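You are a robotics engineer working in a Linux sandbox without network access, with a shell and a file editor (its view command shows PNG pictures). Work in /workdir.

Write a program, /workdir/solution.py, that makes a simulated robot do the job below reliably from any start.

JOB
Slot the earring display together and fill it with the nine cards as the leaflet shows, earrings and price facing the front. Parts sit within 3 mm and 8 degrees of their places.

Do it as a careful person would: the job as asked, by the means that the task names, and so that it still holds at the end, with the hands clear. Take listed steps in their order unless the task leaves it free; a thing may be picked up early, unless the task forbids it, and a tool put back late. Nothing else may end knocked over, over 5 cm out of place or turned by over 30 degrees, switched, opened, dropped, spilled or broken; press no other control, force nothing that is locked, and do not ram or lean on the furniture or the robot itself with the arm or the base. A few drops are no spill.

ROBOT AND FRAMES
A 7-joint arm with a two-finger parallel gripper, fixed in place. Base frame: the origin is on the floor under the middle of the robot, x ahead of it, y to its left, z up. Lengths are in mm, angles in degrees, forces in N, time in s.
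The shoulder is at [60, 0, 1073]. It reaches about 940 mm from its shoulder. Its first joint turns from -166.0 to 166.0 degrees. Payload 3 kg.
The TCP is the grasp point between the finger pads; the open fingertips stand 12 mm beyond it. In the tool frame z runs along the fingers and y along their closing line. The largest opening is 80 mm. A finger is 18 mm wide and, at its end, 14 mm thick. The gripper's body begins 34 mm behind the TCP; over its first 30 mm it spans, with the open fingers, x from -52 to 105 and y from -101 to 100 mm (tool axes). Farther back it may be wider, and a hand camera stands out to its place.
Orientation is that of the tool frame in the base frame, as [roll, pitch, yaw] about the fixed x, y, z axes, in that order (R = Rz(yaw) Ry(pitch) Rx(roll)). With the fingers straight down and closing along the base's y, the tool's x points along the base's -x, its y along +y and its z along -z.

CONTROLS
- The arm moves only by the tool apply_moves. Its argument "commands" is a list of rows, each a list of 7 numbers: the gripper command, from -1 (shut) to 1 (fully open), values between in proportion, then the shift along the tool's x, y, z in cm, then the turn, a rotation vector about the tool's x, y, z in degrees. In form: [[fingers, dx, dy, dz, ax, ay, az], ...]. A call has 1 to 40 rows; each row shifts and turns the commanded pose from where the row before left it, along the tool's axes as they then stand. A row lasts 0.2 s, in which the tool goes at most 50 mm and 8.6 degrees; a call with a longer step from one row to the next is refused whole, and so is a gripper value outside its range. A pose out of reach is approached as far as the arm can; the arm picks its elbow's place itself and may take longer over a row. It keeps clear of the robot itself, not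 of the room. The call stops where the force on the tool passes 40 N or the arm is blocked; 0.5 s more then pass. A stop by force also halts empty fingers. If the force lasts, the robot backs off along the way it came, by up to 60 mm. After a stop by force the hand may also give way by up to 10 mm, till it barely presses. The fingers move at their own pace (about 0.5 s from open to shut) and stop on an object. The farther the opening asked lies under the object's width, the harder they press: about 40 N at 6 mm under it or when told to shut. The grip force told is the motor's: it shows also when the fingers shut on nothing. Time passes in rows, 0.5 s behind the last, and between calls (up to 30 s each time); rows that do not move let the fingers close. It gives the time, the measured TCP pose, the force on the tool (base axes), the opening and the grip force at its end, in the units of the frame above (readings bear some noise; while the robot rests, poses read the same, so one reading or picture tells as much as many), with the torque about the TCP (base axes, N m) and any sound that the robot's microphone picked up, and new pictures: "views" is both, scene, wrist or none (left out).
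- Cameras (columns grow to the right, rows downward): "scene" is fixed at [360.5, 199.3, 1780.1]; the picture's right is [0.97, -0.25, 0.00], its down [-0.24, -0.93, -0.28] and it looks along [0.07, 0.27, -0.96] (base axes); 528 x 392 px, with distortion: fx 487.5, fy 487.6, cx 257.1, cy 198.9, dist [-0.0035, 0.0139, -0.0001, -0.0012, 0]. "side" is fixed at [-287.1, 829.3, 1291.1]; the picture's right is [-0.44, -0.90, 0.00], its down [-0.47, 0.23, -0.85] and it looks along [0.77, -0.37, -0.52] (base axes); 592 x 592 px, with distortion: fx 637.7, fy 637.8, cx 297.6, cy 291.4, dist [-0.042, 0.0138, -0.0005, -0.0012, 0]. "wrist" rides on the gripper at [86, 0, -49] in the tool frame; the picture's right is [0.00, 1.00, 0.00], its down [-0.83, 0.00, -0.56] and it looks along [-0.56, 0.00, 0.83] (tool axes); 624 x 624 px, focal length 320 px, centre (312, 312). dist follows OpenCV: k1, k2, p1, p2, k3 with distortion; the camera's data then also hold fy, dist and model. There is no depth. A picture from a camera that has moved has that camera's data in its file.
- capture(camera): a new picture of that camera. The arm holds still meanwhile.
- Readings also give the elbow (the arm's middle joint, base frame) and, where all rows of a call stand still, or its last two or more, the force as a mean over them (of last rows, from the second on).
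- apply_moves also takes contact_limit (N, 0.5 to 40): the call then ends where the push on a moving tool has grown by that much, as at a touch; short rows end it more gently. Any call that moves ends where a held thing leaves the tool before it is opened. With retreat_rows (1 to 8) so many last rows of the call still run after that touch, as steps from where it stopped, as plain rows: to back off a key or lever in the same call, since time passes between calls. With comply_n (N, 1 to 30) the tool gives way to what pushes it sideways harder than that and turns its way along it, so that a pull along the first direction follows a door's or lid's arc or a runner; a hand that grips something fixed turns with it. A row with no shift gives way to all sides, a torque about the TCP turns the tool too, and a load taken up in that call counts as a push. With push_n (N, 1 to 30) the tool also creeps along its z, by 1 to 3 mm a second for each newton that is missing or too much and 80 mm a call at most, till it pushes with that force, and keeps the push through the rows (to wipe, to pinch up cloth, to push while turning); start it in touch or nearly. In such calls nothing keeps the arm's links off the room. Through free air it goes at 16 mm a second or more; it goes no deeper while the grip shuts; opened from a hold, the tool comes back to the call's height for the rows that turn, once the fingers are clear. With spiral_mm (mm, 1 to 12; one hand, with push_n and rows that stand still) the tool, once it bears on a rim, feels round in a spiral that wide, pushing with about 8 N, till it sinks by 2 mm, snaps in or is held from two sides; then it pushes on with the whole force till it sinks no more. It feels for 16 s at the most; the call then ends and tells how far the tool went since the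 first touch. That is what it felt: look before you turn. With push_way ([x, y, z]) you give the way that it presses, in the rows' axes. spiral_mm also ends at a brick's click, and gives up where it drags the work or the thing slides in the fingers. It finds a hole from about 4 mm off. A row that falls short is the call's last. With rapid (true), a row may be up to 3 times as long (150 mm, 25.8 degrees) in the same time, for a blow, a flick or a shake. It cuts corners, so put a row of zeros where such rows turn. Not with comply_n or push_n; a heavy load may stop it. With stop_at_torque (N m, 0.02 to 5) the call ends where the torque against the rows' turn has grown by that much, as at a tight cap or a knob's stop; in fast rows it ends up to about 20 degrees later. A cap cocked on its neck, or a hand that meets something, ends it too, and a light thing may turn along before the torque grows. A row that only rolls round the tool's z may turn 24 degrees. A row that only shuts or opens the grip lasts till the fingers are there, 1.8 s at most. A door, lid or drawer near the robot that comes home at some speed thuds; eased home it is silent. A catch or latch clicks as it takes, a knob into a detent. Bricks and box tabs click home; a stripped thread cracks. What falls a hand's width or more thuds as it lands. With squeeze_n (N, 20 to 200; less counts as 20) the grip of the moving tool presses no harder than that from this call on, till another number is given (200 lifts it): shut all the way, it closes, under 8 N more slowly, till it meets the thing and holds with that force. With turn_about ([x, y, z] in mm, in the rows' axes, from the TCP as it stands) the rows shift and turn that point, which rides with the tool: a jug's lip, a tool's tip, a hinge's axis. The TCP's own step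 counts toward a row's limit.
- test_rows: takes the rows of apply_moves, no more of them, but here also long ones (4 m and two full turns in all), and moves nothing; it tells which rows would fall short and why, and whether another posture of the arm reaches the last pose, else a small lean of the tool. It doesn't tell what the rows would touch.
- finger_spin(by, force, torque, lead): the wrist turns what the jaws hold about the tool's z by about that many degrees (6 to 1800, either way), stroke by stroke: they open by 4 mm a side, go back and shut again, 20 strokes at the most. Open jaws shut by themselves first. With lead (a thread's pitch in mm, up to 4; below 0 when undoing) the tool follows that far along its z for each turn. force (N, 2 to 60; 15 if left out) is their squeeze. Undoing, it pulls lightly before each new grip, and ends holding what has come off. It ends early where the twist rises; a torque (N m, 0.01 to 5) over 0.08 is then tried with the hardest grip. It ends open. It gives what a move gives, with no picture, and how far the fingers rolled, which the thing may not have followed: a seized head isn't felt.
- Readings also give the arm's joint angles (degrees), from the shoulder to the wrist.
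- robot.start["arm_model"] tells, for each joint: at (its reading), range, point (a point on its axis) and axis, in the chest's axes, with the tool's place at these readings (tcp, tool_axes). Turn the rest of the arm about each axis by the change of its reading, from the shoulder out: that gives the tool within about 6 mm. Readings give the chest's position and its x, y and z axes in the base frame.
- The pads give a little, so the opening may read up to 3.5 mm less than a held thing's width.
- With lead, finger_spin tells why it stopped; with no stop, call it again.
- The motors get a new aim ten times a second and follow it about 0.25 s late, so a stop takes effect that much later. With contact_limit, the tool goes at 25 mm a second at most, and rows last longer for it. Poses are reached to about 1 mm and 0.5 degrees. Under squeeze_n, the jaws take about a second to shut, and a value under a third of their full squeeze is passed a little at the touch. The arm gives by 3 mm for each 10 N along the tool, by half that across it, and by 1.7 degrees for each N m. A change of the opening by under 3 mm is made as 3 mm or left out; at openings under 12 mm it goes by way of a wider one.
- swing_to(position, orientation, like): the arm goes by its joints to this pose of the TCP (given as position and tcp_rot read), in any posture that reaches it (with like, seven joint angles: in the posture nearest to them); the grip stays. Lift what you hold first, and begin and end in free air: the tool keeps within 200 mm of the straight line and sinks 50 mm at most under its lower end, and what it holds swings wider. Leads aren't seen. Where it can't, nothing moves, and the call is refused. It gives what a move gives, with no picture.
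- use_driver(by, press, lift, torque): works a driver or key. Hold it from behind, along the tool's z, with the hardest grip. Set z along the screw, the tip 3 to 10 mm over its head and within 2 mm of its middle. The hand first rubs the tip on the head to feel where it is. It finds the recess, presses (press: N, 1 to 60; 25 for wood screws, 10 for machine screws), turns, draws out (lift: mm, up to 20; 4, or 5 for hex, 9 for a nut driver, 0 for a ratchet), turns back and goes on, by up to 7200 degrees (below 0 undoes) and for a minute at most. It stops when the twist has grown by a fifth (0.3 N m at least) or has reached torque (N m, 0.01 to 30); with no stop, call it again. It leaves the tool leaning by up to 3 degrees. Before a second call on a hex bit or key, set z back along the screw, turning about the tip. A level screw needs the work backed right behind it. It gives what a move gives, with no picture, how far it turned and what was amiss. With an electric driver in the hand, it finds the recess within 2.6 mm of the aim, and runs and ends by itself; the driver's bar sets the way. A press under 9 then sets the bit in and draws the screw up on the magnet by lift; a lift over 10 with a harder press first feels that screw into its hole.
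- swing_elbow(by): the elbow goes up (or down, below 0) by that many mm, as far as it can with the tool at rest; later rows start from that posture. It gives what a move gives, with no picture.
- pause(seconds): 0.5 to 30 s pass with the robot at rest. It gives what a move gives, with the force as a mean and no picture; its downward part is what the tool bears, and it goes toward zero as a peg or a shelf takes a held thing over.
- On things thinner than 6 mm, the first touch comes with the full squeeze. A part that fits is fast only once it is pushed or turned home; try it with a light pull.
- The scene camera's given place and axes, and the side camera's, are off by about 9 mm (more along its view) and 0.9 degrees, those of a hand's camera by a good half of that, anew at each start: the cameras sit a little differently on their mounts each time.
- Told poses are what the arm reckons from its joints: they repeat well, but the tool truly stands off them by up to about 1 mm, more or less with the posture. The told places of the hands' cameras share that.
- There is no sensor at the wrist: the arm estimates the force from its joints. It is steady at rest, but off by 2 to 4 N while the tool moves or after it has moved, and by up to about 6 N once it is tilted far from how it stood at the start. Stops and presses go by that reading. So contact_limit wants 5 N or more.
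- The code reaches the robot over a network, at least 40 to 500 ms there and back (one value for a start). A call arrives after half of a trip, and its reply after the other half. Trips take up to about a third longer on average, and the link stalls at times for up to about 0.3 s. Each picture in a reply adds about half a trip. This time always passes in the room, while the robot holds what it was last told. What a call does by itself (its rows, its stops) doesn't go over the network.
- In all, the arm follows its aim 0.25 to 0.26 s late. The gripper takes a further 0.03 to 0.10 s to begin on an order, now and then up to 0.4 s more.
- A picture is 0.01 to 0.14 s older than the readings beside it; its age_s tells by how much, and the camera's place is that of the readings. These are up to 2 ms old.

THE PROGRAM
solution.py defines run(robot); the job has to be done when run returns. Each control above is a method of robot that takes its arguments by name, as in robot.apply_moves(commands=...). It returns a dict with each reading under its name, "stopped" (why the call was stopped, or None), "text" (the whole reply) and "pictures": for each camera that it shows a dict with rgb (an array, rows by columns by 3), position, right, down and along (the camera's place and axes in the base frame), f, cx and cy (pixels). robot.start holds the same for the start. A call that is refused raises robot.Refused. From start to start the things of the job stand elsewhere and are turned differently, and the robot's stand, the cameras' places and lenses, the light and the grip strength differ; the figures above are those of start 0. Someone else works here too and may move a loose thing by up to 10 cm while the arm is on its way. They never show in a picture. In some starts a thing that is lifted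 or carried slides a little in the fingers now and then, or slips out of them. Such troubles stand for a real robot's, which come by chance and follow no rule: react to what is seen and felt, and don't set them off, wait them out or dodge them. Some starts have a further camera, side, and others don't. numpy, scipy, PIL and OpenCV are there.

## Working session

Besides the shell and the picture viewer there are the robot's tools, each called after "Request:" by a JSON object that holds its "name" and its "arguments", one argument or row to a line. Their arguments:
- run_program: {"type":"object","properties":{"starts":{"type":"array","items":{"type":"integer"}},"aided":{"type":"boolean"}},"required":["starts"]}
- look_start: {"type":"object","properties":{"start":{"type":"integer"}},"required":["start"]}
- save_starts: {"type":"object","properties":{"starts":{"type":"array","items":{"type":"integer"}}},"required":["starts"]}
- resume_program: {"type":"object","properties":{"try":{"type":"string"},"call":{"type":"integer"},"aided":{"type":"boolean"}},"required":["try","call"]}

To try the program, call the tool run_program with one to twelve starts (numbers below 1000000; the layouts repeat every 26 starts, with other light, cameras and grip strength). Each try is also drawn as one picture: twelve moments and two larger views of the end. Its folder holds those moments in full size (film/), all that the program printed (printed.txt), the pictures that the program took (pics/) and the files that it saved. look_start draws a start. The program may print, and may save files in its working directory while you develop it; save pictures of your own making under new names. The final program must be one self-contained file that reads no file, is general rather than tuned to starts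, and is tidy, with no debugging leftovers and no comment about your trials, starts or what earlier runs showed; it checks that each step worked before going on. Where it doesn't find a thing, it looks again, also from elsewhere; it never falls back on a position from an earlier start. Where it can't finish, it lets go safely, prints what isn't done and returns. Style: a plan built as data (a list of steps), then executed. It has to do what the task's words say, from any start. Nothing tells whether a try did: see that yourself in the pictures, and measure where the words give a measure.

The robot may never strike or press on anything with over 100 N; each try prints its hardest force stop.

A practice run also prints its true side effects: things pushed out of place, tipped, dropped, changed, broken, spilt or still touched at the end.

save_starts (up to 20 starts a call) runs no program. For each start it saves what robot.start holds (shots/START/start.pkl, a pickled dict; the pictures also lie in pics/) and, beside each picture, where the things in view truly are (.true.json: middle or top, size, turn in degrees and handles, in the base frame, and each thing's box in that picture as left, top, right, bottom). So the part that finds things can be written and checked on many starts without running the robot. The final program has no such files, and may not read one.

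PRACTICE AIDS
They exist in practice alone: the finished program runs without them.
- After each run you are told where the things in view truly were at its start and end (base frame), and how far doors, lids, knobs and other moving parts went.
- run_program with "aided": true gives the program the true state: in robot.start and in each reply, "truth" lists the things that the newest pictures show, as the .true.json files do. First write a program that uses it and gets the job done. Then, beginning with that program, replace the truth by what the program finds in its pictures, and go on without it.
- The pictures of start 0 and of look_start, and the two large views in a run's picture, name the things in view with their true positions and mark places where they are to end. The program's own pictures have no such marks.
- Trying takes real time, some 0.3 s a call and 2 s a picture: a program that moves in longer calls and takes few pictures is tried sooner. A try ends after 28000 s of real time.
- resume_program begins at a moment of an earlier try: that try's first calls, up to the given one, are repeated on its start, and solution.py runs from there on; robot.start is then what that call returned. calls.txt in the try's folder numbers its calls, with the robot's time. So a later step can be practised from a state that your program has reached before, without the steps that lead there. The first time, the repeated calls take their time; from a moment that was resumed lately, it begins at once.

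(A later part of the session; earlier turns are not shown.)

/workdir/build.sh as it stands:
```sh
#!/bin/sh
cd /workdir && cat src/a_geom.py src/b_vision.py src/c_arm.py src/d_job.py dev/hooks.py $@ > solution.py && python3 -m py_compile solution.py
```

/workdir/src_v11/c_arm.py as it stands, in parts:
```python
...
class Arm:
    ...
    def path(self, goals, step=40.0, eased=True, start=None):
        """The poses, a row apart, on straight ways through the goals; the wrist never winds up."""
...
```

Request:
{"name": "run_program", "arguments": {
  "starts": [54,55]
}}

```text
start 54: the program ran to its end; ended at 1037 s after 505 calls; force stops 0; side effects: none; picture: runs/057_start54/film.png
truly, at the start (base frame, mm): stepped side middle [289.0, 720.0, 805.0], turned -135.0 degrees; stepped side middle [320.0, 752.0, 805.0], turned -135.0 degrees; slotted rail middle [192.0, 619.0, 769.0], turned -44.0 degrees; pink display card middle [582.0, 343.0, 795.0], turned -45.0 degrees; teal display card middle [636.0, 289.0, 795.0], turned -45.0 degrees; black display card middle [689.0, 236.0, 795.0], turned -45.0 degrees; slotted rail middle [223.0, 651.0, 769.0], turned -46.0 degrees; teal display card middle [671.0, 325.0, 795.0], turned -45.0 degrees; black display card middle [725.0, 271.0, 795.0], turned -45.0 degrees; pink display card middle [618.0, 378.0, 795.0], turned -45.0 degrees; slotted rail middle [255.0, 682.0, 769.0], turned -45.0 degrees; black display card middle [760.0, 307.0, 795.0], turned -45.0 degrees; pink display card middle [653.0, 414.0, 795.0], turned -45.0 degrees; teal display card middle [707.0, 360.0, 795.0], turned -45.0 degrees; price plaque middle [603.0, 257.0, 776.0], turned -45.0 degrees; ring cone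 middle [582.0, 224.0, 784.0], turned -156.0 degrees
truly, at the end (base frame, mm): stepped side middle [395.0, 565.0, 809.0], turned -45.0 degrees; stepped side middle [522.0, 437.0, 809.0], turned -45.0 degrees; slotted rail middle [429.0, 471.0, 794.0], turned -45.0 degrees; pink display card middle [377.0, 518.0, 830.0], turned -45.0 degrees; teal display card middle [426.0, 468.0, 830.0], turned -45.0 degrees; black display card middle [475.0, 419.0, 830.0], turned -45.0 degrees; slotted rail middle [458.0, 499.0, 824.0], turned -45.0 degrees; teal display card middle [405.0, 546.0, 860.0], turned -45.0 degrees; black display card middle [455.0, 496.0, 860.0], turned -45.0 degrees; pink display card middle [504.0, 447.0, 860.0], turned -45.0 degrees; slotted rail middle [486.0, 528.0, 854.0], turned -45.0 degrees; black display card middle [433.0, 575.0, 890.0], turned -45.0 degrees; pink display card middle [483.0, 525.0, 890.0], turned -45.0 degrees; teal display card middle [532.0, 475.0, 890.0], turned -45.0 degrees; price plaque middle [399.0, 442.0, 780.0], turned -45.0 degrees; ring cone middle [328.0, 516.0, 798.0], turned -144.0 degrees
All is in place.

start 55: the program ran to its end; ended at 2093 s after 1038 calls; force stops 0; side effects: none; picture: runs/057_start55/film.png
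truly, at the start (base frame, mm): stepped side middle [324.0, 755.0, 805.0], turned -135.0 degrees; stepped side middle [356.0, 787.0, 805.0], turned -135.0 degrees; slotted rail middle [227.0, 654.0, 769.0], turned -44.0 degrees; pink display card middle [618.0, 378.0, 795.0], turned -45.0 degrees; teal display card middle [671.0, 325.0, 795.0], turned -45.0 degrees; black display card middle [725.0, 271.0, 795.0], turned -45.0 degrees; slotted rail middle [259.0, 686.0, 769.0], turned -46.0 degrees; teal display card middle [707.0, 360.0, 795.0], turned -45.0 degrees; black display card middle [760.0, 307.0, 795.0], turned -45.0 degrees; pink display card middle [653.0, 414.0, 795.0], turned -45.0 degrees; slotted rail middle [290.0, 718.0, 769.0], turned -45.0 degrees; black display card middle [795.0, 342.0, 795.0], turned -45.0 degrees; pink display card middle [688.0, 449.0, 795.0], turned -45.0 degrees; teal display card middle [742.0, 396.0, 795.0], turned -45.0 degrees; price plaque middle [638.0, 292.0, 776.0], turned -45.0 degrees; ring cone middle [575.0, 366.0, 784.0], turned -96.0 degrees
truly, at the end (base frame, mm): stepped side middle [427.0, 598.0, 809.0], turned -45.0 degrees; stepped side middle [555.0, 471.0, 809.0], turned -45.0 degrees; slotted rail middle [462.0, 505.0, 794.0], turned -45.0 degrees; pink display card middle [410.0, 551.0, 830.0], turned -45.0 degrees; teal display card middle [459.0, 501.0, 830.0], turned -45.0 degrees; black display card middle [509.0, 452.0, 830.0], turned -45.0 degrees; slotted rail middle [490.0, 533.0, 824.0], turned -45.0 degrees; teal display card middle [438.0, 579.0, 860.0], turned -45.0 degrees; black display card middle [488.0, 530.0, 860.0], turned -45.0 degrees; pink display card middle [537.0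, 480.0, 860.0], turned -45.0 degrees; slotted rail middle [517.0, 562.0, 854.0], turned -45.0 degrees; black display card middle [465.0, 608.0, 890.0], turned -45.0 degrees; pink display card middle [514.0, 559.0, 890.0], turned -45.0 degrees; teal display card middle [564.0, 510.0, 890.0], turned -45.0 degrees; price plaque middle [432.0, 476.0, 780.0], turned -45.0 degrees; ring cone middle [506.0, 405.0, 798.0], turned -82.0 degrees
plaque: the plaque slipped out of the fingers
plaque: the plaque is not where it was
plaque: the plaque is not where it was
black card of the middle row: the black card slipped out of the fingers
All is in place.
```

View /workdir/runs/057_start55/film.png

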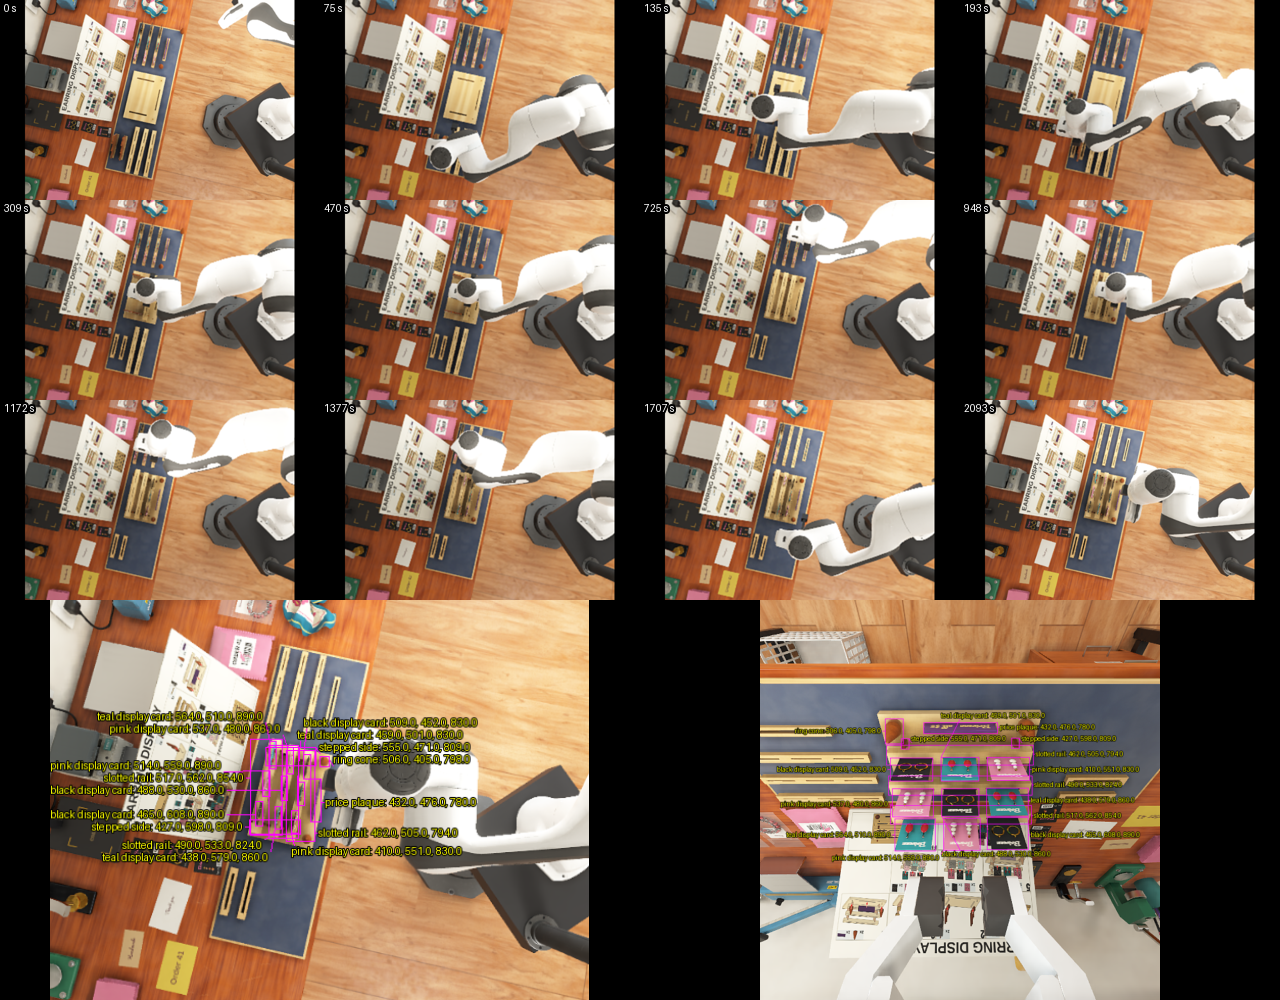

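```bash
cd /workdir && cp -r src src_v11 && ls runs/057_start55 runs/057_start55/film && cat dev/chk.py | head -40
```

```text
runs/057_start55:
calls.txt
film
film.png
pics
printed.txt
solution.py

runs/057_start55/film:
00_0s.png
01_75s.png
02_135s.png
03_193s.png
04_309s.png
05_470s.png
06_725s.png
07_948s.png
08_1172s.png
09_1377s.png
10_1707s.png
11_2093s.png
exec(open('/workdir/dev/common.py').read())
rows=[]
for run in sorted(glob.glob('/workdir/runs/019_*')):
    d=pickle.load(open(sorted(glob.glob(run+'/s*.pkl'))[-1],'rb')); P=d['state']['placed']
    for k,(n,T) in P.items():
        if 'card' in k:
            rail=P[k.split('the ')[1].replace('row','rail')][1]; o=inv(rail)@T; o[0,3]-=70*round(o[0,3]/70); o[2,3]-=10
            rows.append(np.r_[o[:3,3],apply(o,(0,0,10))-(0,0,10),rotvec(o)])
rows=np.array(rows); print(len(rows)); print(np.percentile(rows,(0,10,50,90,100),axis=0))
```

```bash
cd /workdir && ls runs/057_start55/pics | tail -4; ls runs/057_start54/pics | tail -2; python3 - <<'EOF'
from PIL import Image
import glob
ims=[]
for r in ('057_start54','057_start55'):
    f=sorted(glob.glob(f'/workdir/runs/{r}/pics/*wrist.png'))[-1]
    ims.append(Image.open(f).convert('RGB').crop((82,60,542,460)).resize((690,600),Image.LANCZOS).rotate(180))
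m=Image.new('RGB',(1380,600)); [m.paste(i,(690*k,0)) for k,i in enumerate(ims)]; m.save('/workdir/v2.png')
EOF
```

```text
997_wrist.json
997_wrist.png
999_wrist.json
999_wrist.png
555_wrist.json
555_wrist.png
```

View /workdir/v2.png

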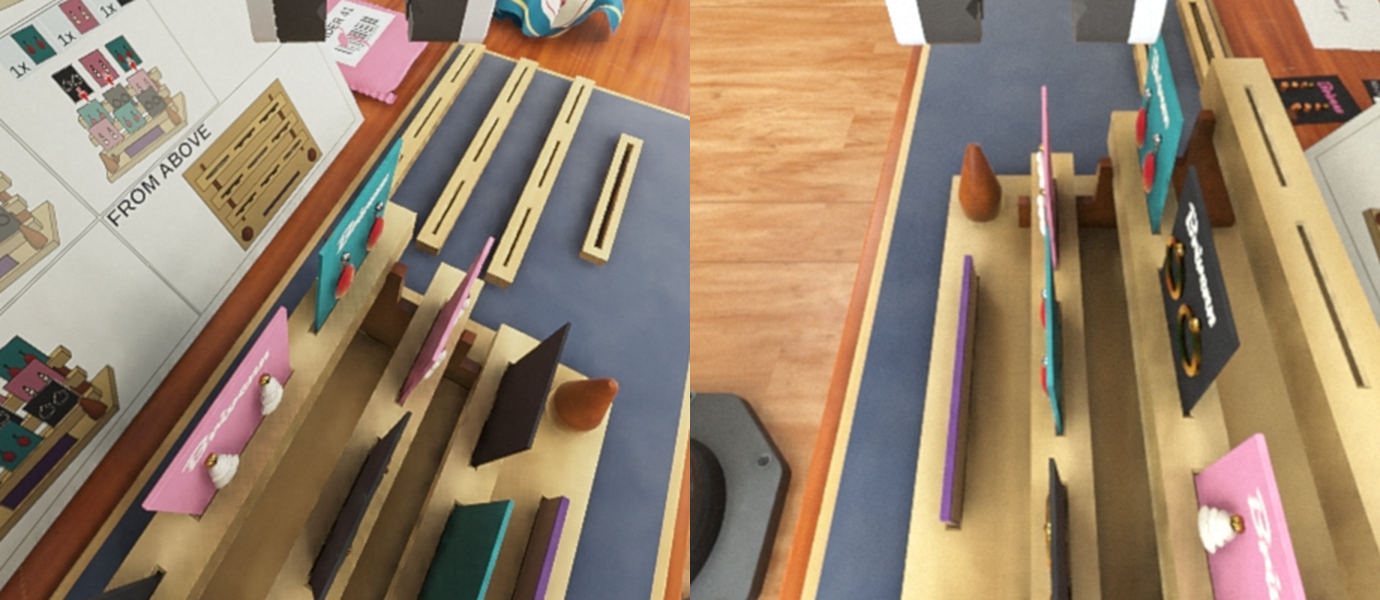

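```bash
cd /workdir && for r in 057_start54 057_start55; do ls runs/$r/pics | grep png | sort -n | tail -6 | tr '\n' ' '; echo; tail -12 runs/$r/calls.txt | cut -c1-140; done; python3 - <<'EOF'
from PIL import Image
import glob,os
ims=[]
for r in ('057_start54','057_start55'):
    fs=sorted(glob.glob(f'/workdir/runs/{r}/pics/*wrist.png'),key=lambda f:int(os.path.basename(f).split('_')[0]))
    for f in fs[-3:]: ims.append(Image.open(f).convert('RGB').crop((62,60,562,500)).rotate(180))
m=Image.new('RGB',(1500,880)); [m.paste(i,(500*(k%3),440*(k//3))) for k,i in enumerate(ims)]; m.save('/workdir/v2.png')
EOF
```

```text
543_wrist.png 546_wrist.png 548_wrist.png 550_wrist.png 553_wrist.png 555_wrist.png 
494 1002.7 s swing_elbow
495 1007.0 s apply_moves
496 1007.3 s capture
497 1011.9 s apply_moves
498 1012.2 s capture
499 1018.0 s apply_moves
500 1018.3 s capture
501 1028.3 s apply_moves
502 1028.6 s capture
503 1032.1 s apply_moves
504 1032.4 s capture
505 1037.3 s apply_moves
1092_wrist.png 1094_wrist.png 1096_wrist.png 1098_wrist.png 1100_wrist.png 1102_wrist.png 
1027 2059.5 s capture
1028 2064.9 s apply_moves
1029 2065.1 s capture
1030 2069.7 s apply_moves
1031 2069.9 s capture
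1032 2075.3 s apply_moves
1033 2075.5 s capture
1034 2084.6 s apply_moves
1035 2084.8 s capture
1036 2088.3 s apply_moves
1037 2088.5 s capture
1038 2092.9 s apply_moves
```

View /workdir/v2.png

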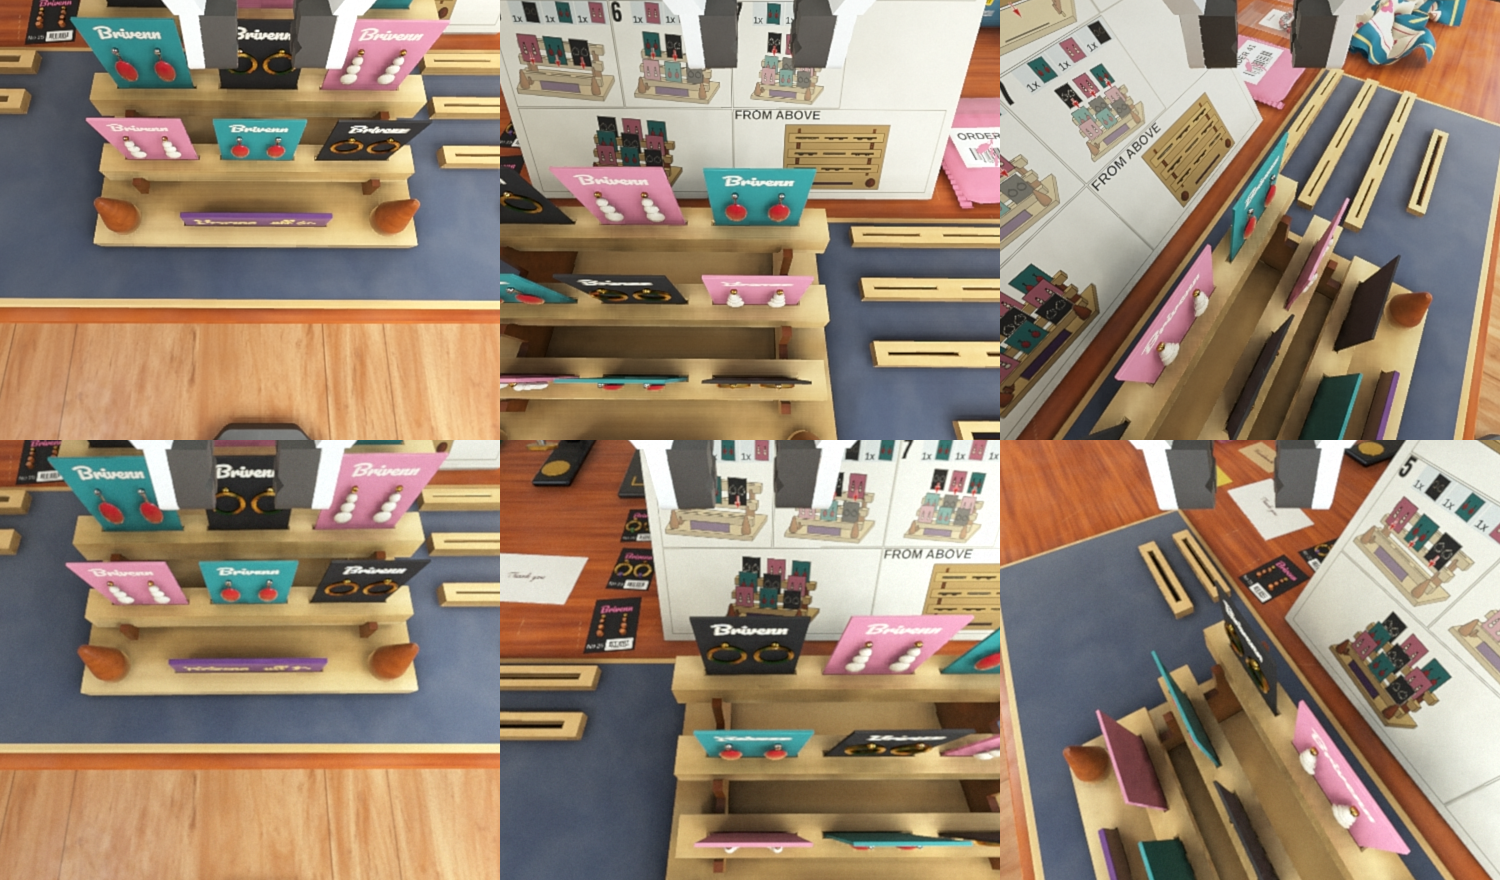

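```bash
cd /workdir && ./build.sh
```

```text
(no output)
```

Request:
{"name": "run_program", "arguments": {
  "starts": [56,57,58,59,60,61,62,63,64,65,66,67]
}}

```text
start 56: the program ran to its end; ended at 914 s after 507 calls; force stops 0; side effects: none; picture: runs/058_start56/film.png
truly, at the start (base frame, mm): stepped side middle [359.0, 649.0, 805.0], turned -135.0 degrees; stepped side middle [391.0, 681.0, 805.0], turned -135.0 degrees; slotted rail middle [262.0, 548.0, 769.0], turned -44.0 degrees; pink display card middle [653.0, 272.0, 795.0], turned -45.0 degrees; teal display card middle [707.0, 219.0, 795.0], turned -45.0 degrees; black display card middle [760.0, 165.0, 795.0], turned -45.0 degrees; slotted rail middle [294.0, 580.0, 769.0], turned -46.0 degrees; teal display card middle [742.0, 254.0, 795.0], turned -45.0 degrees; black display card middle [795.0, 201.0, 795.0], turned -45.0 degrees; pink display card middle [689.0, 308.0, 795.0], turned -45.0 degrees; slotted rail middle [326.0, 612.0, 769.0], turned -45.0 degrees; black display card middle [831.0, 236.0, 795.0], turned -45.0 degrees; pink display card middle [724.0, 343.0, 795.0], turned -45.0 degrees; teal display card middle [777.0, 289.0, 795.0], turned -45.0 degrees; price plaque middle [674.0, 186.0, 776.0], turned -45.0 degrees; ring cone middle [593.0, 180.0, 784.0], turned 168.0 degrees
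truly, at the end (base frame, mm): stepped side middle [465.0, 492.0, 809.0], turned -45.0 degrees; stepped side middle [591.0, 364.0, 809.0], turned -45.0 degrees; slotted rail middle [499.0, 398.0, 794.0], turned -46.0 degrees; pink display card middle [446.0, 446.0, 830.0], turned -46.0 degrees; teal display card middle [495.0, 396.0, 830.0], turned -46.0 degrees; black display card middle [545.0, 345.0, 830.0], turned -46.0 degrees; slotted rail middle [527.0, 426.0, 824.0], turned -45.0 degrees; teal display card middle [475.0, 473.0, 860.0], turned -45.0 degrees; black display card middle [524.0, 423.0, 860.0], turned -45.0 degrees; pink display card middle [573.0, 373.0, 860.0], turned -45.0 degrees; slotted rail middle [555.0, 455.0, 854.0], turned -46.0 degrees; black display card middle [503.0, 502.0, 890.0], turned -46.0 degrees; pink display card middle [552.0, 452.0, 890.0], turned -46.0 degrees; teal display card middle [601.0, 402.0, 890.0], turned -46.0 degrees; price plaque middle [469.0, 370.0, 780.0], turned -45.0 degrees; ring cone middle [398.0, 444.0, 798.0], turned -160.0 degrees
All is in place.

start 57: the program ran to its end; ended at 1042 s after 558 calls; force stops 0; side effects: none; picture: runs/058_start57/film.png
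truly, at the start (base frame, mm): stepped side middle [395.0, 614.0, 805.0], turned -135.0 degrees; stepped side middle [426.0, 646.0, 805.0], turned -135.0 degrees; slotted rail middle [298.0, 513.0, 769.0], turned -44.0 degrees; pink display card middle [689.0, 237.0, 795.0], turned -45.0 degrees; teal display card middle [742.0, 183.0, 795.0], turned -45.0 degrees; black display card middle [795.0, 130.0, 795.0], turned -45.0 degrees; slotted rail middle [330.0, 544.0, 769.0], turned -46.0 degrees; teal display card middle [777.0, 219.0, 795.0], turned -45.0 degrees; black display card middle [831.0, 165.0, 795.0], turned -45.0 degrees; pink display card middle [724.0, 272.0, 795.0], turned -45.0 degrees; slotted rail middle [361.0, 576.0, 769.0], turned -45.0 degrees; black display card middle [866.0, 201.0, 795.0], turned -45.0 degrees; pink display card middle [759.0, 308.0, 795.0], turned -45.0 degrees; teal display card middle [813.0, 254.0, 795.0], turned -45.0 degrees; price plaque middle [709.0, 151.0, 776.0], turned -45.0 degrees; ring cone middle [550.0, 212.0, 784.0], turned 28.0 degrees
truly, at the end (base frame, mm): stepped side middle [501.0, 457.0, 809.0], turned -45.0 degrees; stepped side middle [628.0, 330.0, 809.0], turned -45.0 degrees; slotted rail middle [535.0, 364.0, 794.0], turned -45.0 degrees; pink display card middle [482.0, 411.0, 830.0], turned -45.0 degrees; teal display card middle [531.0, 361.0, 830.0], turned -45.0 degrees; black display card middle [581.0, 311.0, 830.0], turned -45.0 degrees; slotted rail middle [563.0, 392.0, 824.0], turned -45.0 degrees; teal display card middle [511.0, 438.0, 860.0], turned -45.0 degrees; black display card middle [560.0, 389.0, 860.0], turned -45.0 degrees; pink display card middle [610.0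, 339.0, 860.0], turned -45.0 degrees; slotted rail middle [592.0, 420.0, 854.0], turned -45.0 degrees; black display card middle [540.0, 466.0, 890.0], turned -45.0 degrees; pink display card middle [589.0, 417.0, 890.0], turned -45.0 degrees; teal display card middle [639.0, 367.0, 890.0], turned -45.0 degrees; price plaque middle [505.0, 334.0, 780.0], turned -45.0 degrees; ring cone middle [434.0, 408.0, 798.0], turned 60.0 degrees
All is in place.

start 58: the program ran to its end; ended at 1115 s after 552 calls; force stops 0; side effects: none; picture: runs/058_start58/film.png
truly, at the start (base frame, mm): stepped side middle [395.0, 684.0, 805.0], turned -135.0 degrees; stepped side middle [426.0, 716.0, 805.0], turned -135.0 degrees; slotted rail middle [298.0, 583.0, 769.0], turned -44.0 degrees; pink display card middle [689.0, 308.0, 795.0], turned -45.0 degrees; teal display card middle [742.0, 254.0, 795.0], turned -45.0 degrees; black display card middle [795.0, 201.0, 795.0], turned -45.0 degrees; slotted rail middle [330.0, 615.0, 769.0], turned -46.0 degrees; teal display card middle [777.0, 289.0, 795.0], turned -45.0 degrees; black display card middle [831.0, 236.0, 795.0], turned -45.0 degrees; pink display card middle [724.0, 343.0, 795.0], turned -45.0 degrees; slotted rail middle [361.0, 647.0, 769.0], turned -45.0 degrees; black display card middle [866.0, 271.0, 795.0], turned -45.0 degrees; pink display card middle [759.0, 378.0, 795.0], turned -45.0 degrees; teal display card middle [813.0, 325.0, 795.0], turned -45.0 degrees; price plaque middle [709.0, 221.0, 776.0], turned -45.0 degrees; ring cone middle [575.0, 268.0, 784.0], turned -144.0 degrees
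truly, at the end (base frame, mm): stepped side middle [502.0, 529.0, 809.0], turned -45.0 degrees; stepped side middle [629.0, 402.0, 809.0], turned -45.0 degrees; slotted rail middle [536.0, 436.0, 794.0], turned -45.0 degrees; pink display card middle [483.0, 483.0, 830.0], turned -45.0 degrees; teal display card middle [532.0, 433.0, 830.0], turned -45.0 degrees; black display card middle [582.0, 384.0, 830.0], turned -45.0 degrees; slotted rail middle [564.0, 464.0, 824.0], turned -45.0 degrees; teal display card middle [512.0, 511.0, 860.0], turned -45.0 degrees; black display card middle [562.0, 461.0, 860.0], turned -45.0 degrees; pink display card middle [610.0, 412.0, 860.0], turned -45.0 degrees; slotted rail middle [592.0, 493.0, 854.0], turned -45.0 degrees; black display card middle [540.0, 540.0, 890.0], turned -45.0 degrees; pink display card middle [589.0, 490.0, 890.0], turned -45.0 degrees; teal display card middle [639.0, 439.0, 890.0], turned -45.0 degrees; price plaque middle [506.0, 407.0, 780.0], turned -45.0 degrees; ring cone middle [436.0, 481.0, 798.0], turned 126.0 degrees
All is in place.

start 59: the program ran to its end; ended at 968 s after 512 calls; force stops 0; side effects: none; picture: runs/058_start59/film.png
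truly, at the start (base frame, mm): stepped side middle [253.0, 755.0, 805.0], turned -135.0 degrees; stepped side middle [285.0, 787.0, 805.0], turned -135.0 degrees; slotted rail middle [156.0, 654.0, 769.0], turned -44.0 degrees; pink display card middle [547.0, 378.0, 795.0], turned -45.0 degrees; teal display card middle [600.0, 325.0, 795.0], turned -45.0 degrees; black display card middle [654.0, 271.0, 795.0], turned -45.0 degrees; slotted rail middle [188.0, 686.0, 769.0], turned -46.0 degrees; teal display card middle [636.0, 360.0, 795.0], turned -45.0 degrees; black display card middle [689.0, 307.0, 795.0], turned -45.0 degrees; pink display card middle [582.0, 414.0, 795.0], turned -45.0 degrees; slotted rail middle [220.0, 718.0, 769.0], turned -45.0 degrees; black display card middle [725.0, 342.0, 795.0], turned -45.0 degrees; pink display card middle [618.0, 449.0, 795.0], turned -45.0 degrees; teal display card middle [671.0, 396.0, 795.0], turned -45.0 degrees; price plaque middle [568.0, 292.0, 776.0], turned -45.0 degrees; ring cone middle [463.0, 327.0, 784.0], turned -86.0 degrees
truly, at the end (base frame, mm): stepped side middle [359.0, 600.0, 809.0], turned -45.0 degrees; stepped side middle [486.0, 472.0, 809.0], turned -45.0 degrees; slotted rail middle [394.0, 506.0, 794.0], turned -45.0 degrees; pink display card middle [341.0, 553.0, 830.0], turned -45.0 degrees; teal display card middle [390.0, 504.0, 830.0], turned -45.0 degrees; black display card middle [440.0, 454.0, 830.0], turned -45.0 degrees; slotted rail middle [421.0, 534.0, 824.0], turned -45.0 degrees; teal display card middle [368.0, 581.0, 860.0], turned -45.0 degrees; black display card middle [418.0, 532.0, 860.0], turned -45.0 degrees; pink display card middle [467.0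, 482.0, 860.0], turned -45.0 degrees; slotted rail middle [450.0, 563.0, 854.0], turned -45.0 degrees; black display card middle [397.0, 610.0, 890.0], turned -45.0 degrees; pink display card middle [446.0, 561.0, 890.0], turned -45.0 degrees; teal display card middle [496.0, 510.0, 890.0], turned -45.0 degrees; price plaque middle [363.0, 477.0, 780.0], turned -45.0 degrees; ring cone middle [437.0, 406.0, 798.0], turned -56.0 degrees
All is in place.

start 60: the program ran to its end; ended at 2811 s after 1094 calls; force stops 0; side effects: none; picture: runs/058_start60/film.png
truly, at the start (base frame, mm): stepped side middle [324.0, 685.0, 805.0], turned -135.0 degrees; stepped side middle [356.0, 716.0, 805.0], turned -135.0 degrees; slotted rail middle [164.0, 627.0, 769.0], turned -40.0 degrees; pink display card middle [618.0, 308.0, 795.0], turned -45.0 degrees; teal display card middle [671.0, 254.0, 795.0], turned -45.0 degrees; black display card middle [725.0, 201.0, 795.0], turned -45.0 degrees; slotted rail middle [259.0, 615.0, 769.0], turned -46.0 degrees; teal display card middle [707.0, 290.0, 795.0], turned -45.0 degrees; black display card middle [760.0, 236.0, 795.0], turned -45.0 degrees; pink display card middle [653.0, 343.0, 795.0], turned -45.0 degrees; slotted rail middle [290.0, 647.0, 769.0], turned -45.0 degrees; black display card middle [795.0, 271.0, 795.0], turned -45.0 degrees; pink display card middle [688.0, 378.0, 795.0], turned -45.0 degrees; teal display card middle [742.0, 325.0, 795.0], turned -45.0 degrees; price plaque middle [638.0, 221.0, 776.0], turned -45.0 degrees; ring cone middle [527.0, 257.0, 784.0], turned 22.0 degrees
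truly, at the end (base frame, mm): stepped side middle [431.0, 530.0, 809.0], turned -45.0 degrees; stepped side middle [559.0, 402.0, 809.0], turned -45.0 degrees; slotted rail middle [465.0, 436.0, 794.0], turned -45.0 degrees; pink display card middle [413.0, 483.0, 830.0], turned -45.0 degrees; teal display card middle [462.0, 433.0, 830.0], turned -45.0 degrees; black display card middle [512.0, 384.0, 830.0], turned -45.0 degrees; slotted rail middle [494.0, 465.0, 824.0], turned -45.0 degrees; teal display card middle [441.0, 512.0, 860.0], turned -45.0 degrees; black display card middle [622.0, 340.0, 769.0], turned -45.0 degrees; pink display card middle [541.0, 412.0, 860.0], turned -45.0 degrees; slotted rail middle [522.0, 493.0, 854.0], turned -45.0 degrees; black display card middle [491.0, 461.0, 860.0], turned -45.0 degrees; pink display card middle [519.0, 490.0, 890.0], turned -45.0 degrees; teal display card middle [569.0, 440.0, 890.0], turned -45.0 degrees; price plaque middle [436.0, 407.0, 780.0], turned -45.0 degrees; ring cone middle [510.0, 336.0, 798.0], turned 50.0 degrees
Stopped: the black card of the top row could not be fitted
Not done: black card of the top row

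start 61: the program ran to its end; ended at 1125 s after 513 calls; force stops 0; side effects: none; picture: runs/058_start61/film.png
truly, at the start (base frame, mm): stepped side middle [288.0, 720.0, 805.0], turned -135.0 degrees; stepped side middle [320.0, 752.0, 805.0], turned -135.0 degrees; slotted rail middle [116.0, 673.0, 769.0], turned 125.0 degrees; pink display card middle [582.0, 343.0, 795.0], turned -45.0 degrees; teal display card middle [636.0, 290.0, 795.0], turned -45.0 degrees; black display card middle [689.0, 236.0, 795.0], turned -45.0 degrees; slotted rail middle [223.0, 651.0, 769.0], turned -46.0 degrees; teal display card middle [671.0, 325.0, 795.0], turned -45.0 degrees; black display card middle [725.0, 271.0, 795.0], turned -45.0 degrees; pink display card middle [618.0, 378.0, 795.0], turned -45.0 degrees; slotted rail middle [255.0, 682.0, 769.0], turned -45.0 degrees; black display card middle [760.0, 307.0, 795.0], turned -45.0 degrees; pink display card middle [653.0, 414.0, 795.0], turned -45.0 degrees; teal display card middle [707.0, 360.0, 795.0], turned -45.0 degrees; price plaque middle [603.0, 257.0, 776.0], turned -45.0 degrees; ring cone middle [553.0, 205.0, 784.0], turned 4.0 degrees
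truly, at the end (base frame, mm): stepped side middle [396.0, 565.0, 809.0], turned -45.0 degrees; stepped side middle [523.0, 437.0, 809.0], turned -45.0 degrees; slotted rail middle [430.0, 471.0, 794.0], turned 135.0 degrees; pink display card middle [377.0, 518.0, 830.0], turned -45.0 degrees; teal display card middle [426.0, 468.0, 830.0], turned -45.0 degrees; black display card middle [476.0, 418.0, 830.0], turned -45.0 degrees; slotted rail middle [458.0, 500.0, 824.0], turned -45.0 degrees; teal display card middle [406.0, 546.0, 860.0], turned -45.0 degrees; black display card middle [456.0, 496.0, 860.0], turned -45.0 degrees; pink display card middle [505.0, 446.0, 860.0], turned -45.0 degrees; slotted rail middle [486.0, 528.0, 854.0], turned -45.0 degrees; black display card middle [433.0, 575.0, 890.0], turned -45.0 degrees; pink display card middle [483.0, 526.0, 890.0], turned -45.0 degrees; teal display card middle [533.0, 476.0, 890.0], turned -45.0 degrees; price plaque middle [400.0, 442.0, 780.0], turned -45.0 degrees; ring cone middle [330.0, 516.0, 798.0], turned -85.0 degrees
All is in place.

start 62: the program ran to its end; ended at 1111 s after 608 calls; force stops 0; side effects: none; picture: runs/058_start62/film.png
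truly, at the start (base frame, mm): stepped side middle [289.0, 578.0, 805.0], turned -135.0 degrees; stepped side middle [320.0, 610.0, 805.0], turned -135.0 degrees; slotted rail middle [192.0, 477.0, 769.0], turned -44.0 degrees; pink display card middle [582.0, 201.0, 795.0], turned -45.0 degrees; teal display card middle [636.0, 148.0, 795.0], turned -45.0 degrees; black display card middle [689.0, 95.0, 795.0], turned -45.0 degrees; slotted rail middle [223.0, 509.0, 769.0], turned -46.0 degrees; teal display card middle [671.0, 183.0, 795.0], turned -45.0 degrees; black display card middle [725.0, 130.0, 795.0], turned -45.0 degrees; pink display card middle [618.0, 237.0, 795.0], turned -45.0 degrees; slotted rail middle [255.0, 541.0, 769.0], turned -45.0 degrees; black display card middle [760.0, 165.0, 795.0], turned -45.0 degrees; pink display card middle [653.0, 272.0, 795.0], turned -45.0 degrees; teal display card middle [707.0, 219.0, 795.0], turned -45.0 degrees; price plaque middle [603.0, 115.0, 776.0], turned -45.0 degrees; ring cone middle [817.0, 87.0, 763.0], turned -129.0 degrees
truly, at the end (base frame, mm): stepped side middle [395.0, 423.0, 809.0], turned -45.0 degrees; stepped side middle [522.0, 295.0, 809.0], turned -45.0 degrees; slotted rail middle [429.0, 329.0, 794.0], turned -45.0 degrees; pink display card middle [377.0, 375.0, 830.0], turned -45.0 degrees; teal display card middle [426.0, 326.0, 830.0], turned -45.0 degrees; black display card middle [476.0, 276.0, 830.0], turned -45.0 degrees; slotted rail middle [457.0, 357.0, 824.0], turned -45.0 degrees; teal display card middle [404.0, 404.0, 860.0], turned -45.0 degrees; black display card middle [455.0, 354.0, 860.0], turned -45.0 degrees; pink display card middle [504.0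, 304.0, 860.0], turned -45.0 degrees; slotted rail middle [485.0, 386.0, 854.0], turned -45.0 degrees; black display card middle [433.0, 432.0, 890.0], turned -45.0 degrees; pink display card middle [482.0, 383.0, 890.0], turned -45.0 degrees; teal display card middle [532.0, 333.0, 890.0], turned -45.0 degrees; price plaque middle [400.0, 300.0, 780.0], turned -45.0 degrees; ring cone middle [472.0, 229.0, 798.0], turned -177.0 degrees
All is in place.

start 63: the program ran to its end; ended at 970 s after 537 calls; force stops 0; side effects: none; picture: runs/058_start63/film.png
truly, at the start (base frame, mm): stepped side middle [430.0, 649.0, 805.0], turned -135.0 degrees; stepped side middle [462.0, 681.0, 805.0], turned -135.0 degrees; slotted rail middle [333.0, 548.0, 769.0], turned -44.0 degrees; pink display card middle [724.0, 272.0, 795.0], turned -45.0 degrees; teal display card middle [777.0, 219.0, 795.0], turned -45.0 degrees; black display card middle [831.0, 165.0, 795.0], turned -45.0 degrees; slotted rail middle [365.0, 580.0, 769.0], turned -46.0 degrees; teal display card middle [813.0, 254.0, 795.0], turned -45.0 degrees; black display card middle [866.0, 201.0, 795.0], turned -45.0 degrees; pink display card middle [759.0, 308.0, 795.0], turned -45.0 degrees; slotted rail middle [397.0, 612.0, 769.0], turned -45.0 degrees; black display card middle [901.0, 236.0, 795.0], turned -45.0 degrees; pink display card middle [795.0, 343.0, 795.0], turned -45.0 degrees; teal display card middle [848.0, 289.0, 795.0], turned -45.0 degrees; price plaque middle [745.0, 186.0, 776.0], turned -45.0 degrees; ring cone middle [734.0, 151.0, 784.0], turned 175.0 degrees
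truly, at the end (base frame, mm): stepped side middle [537.0, 494.0, 809.0], turned -45.0 degrees; stepped side middle [664.0, 367.0, 809.0], turned -45.0 degrees; slotted rail middle [571.0, 401.0, 794.0], turned -45.0 degrees; pink display card middle [519.0, 447.0, 830.0], turned -45.0 degrees; teal display card middle [568.0, 398.0, 830.0], turned -45.0 degrees; black display card middle [618.0, 348.0, 830.0], turned -45.0 degrees; slotted rail middle [599.0, 430.0, 824.0], turned -45.0 degrees; teal display card middle [547.0, 476.0, 860.0], turned -45.0 degrees; black display card middle [597.0, 426.0, 860.0], turned -45.0 degrees; pink display card middle [649.0, 381.0, 860.0], turned -45.0 degrees; slotted rail middle [628.0, 458.0, 854.0], turned -45.0 degrees; black display card middle [575.0, 504.0, 890.0], turned -45.0 degrees; pink display card middle [625.0, 455.0, 890.0], turned -45.0 degrees; teal display card middle [675.0, 405.0, 890.0], turned -45.0 degrees; price plaque middle [542.0, 372.0, 780.0], turned -45.0 degrees; ring cone middle [615.0, 301.0, 798.0], turned -172.0 degrees
All is in place.

start 64: the program ran to its end; ended at 1169 s after 635 calls; force stops 0; side effects: none; picture: runs/058_start64/film.png
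truly, at the start (base frame, mm): stepped side middle [395.0, 684.0, 805.0], turned -135.0 degrees; stepped side middle [426.0, 716.0, 805.0], turned -135.0 degrees; slotted rail middle [298.0, 583.0, 769.0], turned -44.0 degrees; pink display card middle [689.0, 308.0, 795.0], turned -45.0 degrees; teal display card middle [742.0, 254.0, 795.0], turned -45.0 degrees; black display card middle [795.0, 201.0, 795.0], turned -45.0 degrees; slotted rail middle [330.0, 615.0, 769.0], turned -46.0 degrees; teal display card middle [777.0, 289.0, 795.0], turned -45.0 degrees; black display card middle [831.0, 236.0, 795.0], turned -45.0 degrees; pink display card middle [724.0, 343.0, 795.0], turned -45.0 degrees; slotted rail middle [361.0, 647.0, 769.0], turned -45.0 degrees; black display card middle [866.0, 271.0, 795.0], turned -45.0 degrees; pink display card middle [759.0, 378.0, 795.0], turned -45.0 degrees; teal display card middle [813.0, 325.0, 795.0], turned -45.0 degrees; price plaque middle [709.0, 221.0, 776.0], turned -45.0 degrees; ring cone middle [658.0, 225.0, 784.0], turned -126.0 degrees
truly, at the end (base frame, mm): stepped side middle [502.0, 530.0, 809.0], turned -45.0 degrees; stepped side middle [629.0, 403.0, 809.0], turned -45.0 degrees; slotted rail middle [536.0, 437.0, 794.0], turned -45.0 degrees; pink display card middle [484.0, 483.0, 830.0], turned -45.0 degrees; teal display card middle [533.0, 434.0, 830.0], turned -45.0 degrees; black display card middle [582.0, 385.0, 830.0], turned -45.0 degrees; slotted rail middle [564.0, 465.0, 824.0], turned -45.0 degrees; teal display card middle [511.0, 511.0, 860.0], turned -45.0 degrees; black display card middle [561.0, 462.0, 860.0], turned -45.0 degrees; pink display card middle [611.0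, 412.0, 860.0], turned -45.0 degrees; slotted rail middle [592.0, 493.0, 854.0], turned -45.0 degrees; black display card middle [539.0, 540.0, 890.0], turned -45.0 degrees; pink display card middle [590.0, 490.0, 890.0], turned -45.0 degrees; teal display card middle [639.0, 440.0, 890.0], turned -45.0 degrees; price plaque middle [507.0, 407.0, 780.0], turned -45.0 degrees; ring cone middle [580.0, 336.0, 798.0], turned -110.0 degrees
Stopped: the black card of the top row could not be fitted
Not done: black card of the top row

start 65: the program ran to its end; ended at 995 s after 527 calls; force stops 0; side effects: none; picture: runs/058_start65/film.png
truly, at the start (base frame, mm): stepped side middle [253.0, 755.0, 805.0], turned -135.0 degrees; stepped side middle [285.0, 787.0, 805.0], turned -135.0 degrees; slotted rail middle [156.0, 654.0, 769.0], turned -44.0 degrees; pink display card middle [547.0, 378.0, 795.0], turned -45.0 degrees; teal display card middle [601.0, 325.0, 795.0], turned -45.0 degrees; black display card middle [654.0, 271.0, 795.0], turned -45.0 degrees; slotted rail middle [188.0, 686.0, 769.0], turned -46.0 degrees; teal display card middle [636.0, 360.0, 795.0], turned -45.0 degrees; black display card middle [689.0, 307.0, 795.0], turned -45.0 degrees; pink display card middle [582.0, 414.0, 795.0], turned -45.0 degrees; slotted rail middle [220.0, 718.0, 769.0], turned -45.0 degrees; black display card middle [725.0, 342.0, 795.0], turned -45.0 degrees; pink display card middle [618.0, 449.0, 795.0], turned -45.0 degrees; teal display card middle [671.0, 395.0, 795.0], turned -45.0 degrees; price plaque middle [568.0, 292.0, 776.0], turned -45.0 degrees; ring cone middle [534.0, 240.0, 784.0], turned 130.0 degrees
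truly, at the end (base frame, mm): stepped side middle [360.0, 599.0, 809.0], turned -45.0 degrees; stepped side middle [487.0, 472.0, 809.0], turned -45.0 degrees; slotted rail middle [394.0, 506.0, 794.0], turned -45.0 degrees; pink display card middle [342.0, 552.0, 830.0], turned -45.0 degrees; teal display card middle [391.0, 503.0, 830.0], turned -45.0 degrees; black display card middle [441.0, 453.0, 830.0], turned -45.0 degrees; slotted rail middle [423.0, 534.0, 824.0], turned -45.0 degrees; teal display card middle [370.0, 581.0, 860.0], turned -45.0 degrees; black display card middle [420.0, 530.0, 860.0], turned -45.0 degrees; pink display card middle [469.0, 481.0, 860.0], turned -45.0 degrees; slotted rail middle [450.0, 562.0, 854.0], turned -45.0 degrees; black display card middle [398.0, 609.0, 890.0], turned -45.0 degrees; pink display card middle [447.0, 559.0, 890.0], turned -45.0 degrees; teal display card middle [497.0, 510.0, 890.0], turned -45.0 degrees; price plaque middle [365.0, 477.0, 780.0], turned -45.0 degrees; ring cone middle [293.0, 551.0, 798.0], turned 159.0 degrees
All is in place.

start 66: the program ran to its end; ended at 2438 s after 986 calls; force stops 0; side effects: none; picture: runs/058_start66/film.png
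truly, at the start (base frame, mm): stepped side middle [395.0, 614.0, 805.0], turned -135.0 degrees; stepped side middle [426.0, 646.0, 805.0], turned -135.0 degrees; slotted rail middle [298.0, 513.0, 769.0], turned -44.0 degrees; pink display card middle [689.0, 237.0, 795.0], turned -45.0 degrees; teal display card middle [742.0, 183.0, 795.0], turned -45.0 degrees; black display card middle [795.0, 130.0, 795.0], turned -45.0 degrees; slotted rail middle [330.0, 544.0, 769.0], turned -46.0 degrees; teal display card middle [777.0, 219.0, 795.0], turned -45.0 degrees; black display card middle [831.0, 165.0, 795.0], turned -45.0 degrees; pink display card middle [724.0, 272.0, 795.0], turned -45.0 degrees; slotted rail middle [361.0, 576.0, 769.0], turned -45.0 degrees; black display card middle [866.0, 201.0, 795.0], turned -45.0 degrees; pink display card middle [759.0, 308.0, 795.0], turned -45.0 degrees; teal display card middle [813.0, 254.0, 795.0], turned -45.0 degrees; price plaque middle [709.0, 151.0, 776.0], turned -45.0 degrees; ring cone middle [600.0, 203.0, 784.0], turned 120.0 degrees
truly, at the end (base frame, mm): stepped side middle [501.0, 458.0, 809.0], turned -45.0 degrees; stepped side middle [628.0, 331.0, 809.0], turned -45.0 degrees; slotted rail middle [536.0, 365.0, 794.0], turned -45.0 degrees; pink display card middle [484.0, 411.0, 830.0], turned -45.0 degrees; teal display card middle [628.0, 140.0, 762.0], turned -130.0 degrees; black display card middle [582.0, 312.0, 830.0], turned -45.0 degrees; slotted rail middle [564.0, 393.0, 824.0], turned -45.0 degrees; teal display card middle [532.0, 362.0, 830.0], turned -45.0 degrees; black display card middle [561.0, 390.0, 860.0], turned -45.0 degrees; pink display card middle [611.0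, 340.0, 860.0], turned -45.0 degrees; slotted rail middle [592.0, 422.0, 854.0], turned -45.0 degrees; black display card middle [539.0, 469.0, 890.0], turned -45.0 degrees; pink display card middle [589.0, 418.0, 890.0], turned -45.0 degrees; teal display card middle [512.0, 439.0, 860.0], turned -45.0 degrees; price plaque middle [506.0, 335.0, 780.0], turned -45.0 degrees; ring cone middle [579.0, 265.0, 798.0], turned 1.0 degrees
Stopped: the teal card of the top row could not be fitted
Not done: teal card of the top row

start 67: the program ran to its end; ended at 633 s after 199 calls; force stops 0; side effects: none; picture: runs/058_start67/film.png
truly, at the start (base frame, mm): stepped side middle [359.0, 720.0, 805.0], turned -135.0 degrees; stepped side middle [391.0, 752.0, 805.0], turned -135.0 degrees; slotted rail middle [262.0, 619.0, 769.0], turned -44.0 degrees; pink display card middle [653.0, 343.0, 795.0], turned -45.0 degrees; teal display card middle [707.0, 290.0, 795.0], turned -45.0 degrees; black display card middle [760.0, 236.0, 795.0], turned -45.0 degrees; slotted rail middle [294.0, 651.0, 769.0], turned -46.0 degrees; teal display card middle [742.0, 325.0, 795.0], turned -45.0 degrees; black display card middle [795.0, 271.0, 795.0], turned -45.0 degrees; pink display card middle [688.0, 378.0, 795.0], turned -45.0 degrees; slotted rail middle [293.0, 728.0, 769.0], turned 129.0 degrees; black display card middle [831.0, 307.0, 795.0], turned -45.0 degrees; pink display card middle [724.0, 414.0, 795.0], turned -45.0 degrees; teal display card middle [777.0, 360.0, 795.0], turned -45.0 degrees; price plaque middle [674.0, 257.0, 776.0], turned -45.0 degrees; ring cone middle [561.0, 269.0, 784.0], turned 76.0 degrees
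truly, at the end (base frame, mm): stepped side middle [466.0, 565.0, 809.0], turned -45.0 degrees; stepped side middle [593.0, 437.0, 809.0], turned -45.0 degrees; slotted rail middle [250.0, 647.0, 769.0], turned -44.0 degrees; pink display card middle [653.0, 343.0, 795.0], turned -45.0 degrees; teal display card middle [706.0, 289.0, 795.0], turned -45.0 degrees; black display card middle [760.0, 236.0, 795.0], turned -45.0 degrees; slotted rail middle [294.0, 651.0, 769.0], turned -46.0 degrees; teal display card middle [741.0, 324.0, 795.0], turned -45.0 degrees; black display card middle [795.0, 271.0, 795.0], turned -45.0 degrees; pink display card middle [688.0, 378.0, 795.0], turned -45.0 degrees; slotted rail middle [500.0, 471.0, 794.0], turned 135.0 degrees; black display card middle [830.0, 306.0, 795.0], turned -45.0 degrees; pink display card middle [723.0, 413.0, 795.0], turned -45.0 degrees; teal display card middle [777.0, 360.0, 795.0], turned -45.0 degrees; price plaque middle [674.0, 257.0, 776.0], turned -45.0 degrees; ring cone middle [561.0, 269.0, 784.0], turned 76.0 degrees
Stopped: the middle rail could not be fitted
Not done: middle rail, top rail, left cone, right cone, plaque, pink card of the front row, teal card of the front row, black card of the front row, pink card of the middle row, teal card of the middle row, black card of the middle row, pink card of the top row, teal card of the top row, black card of the top row
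```

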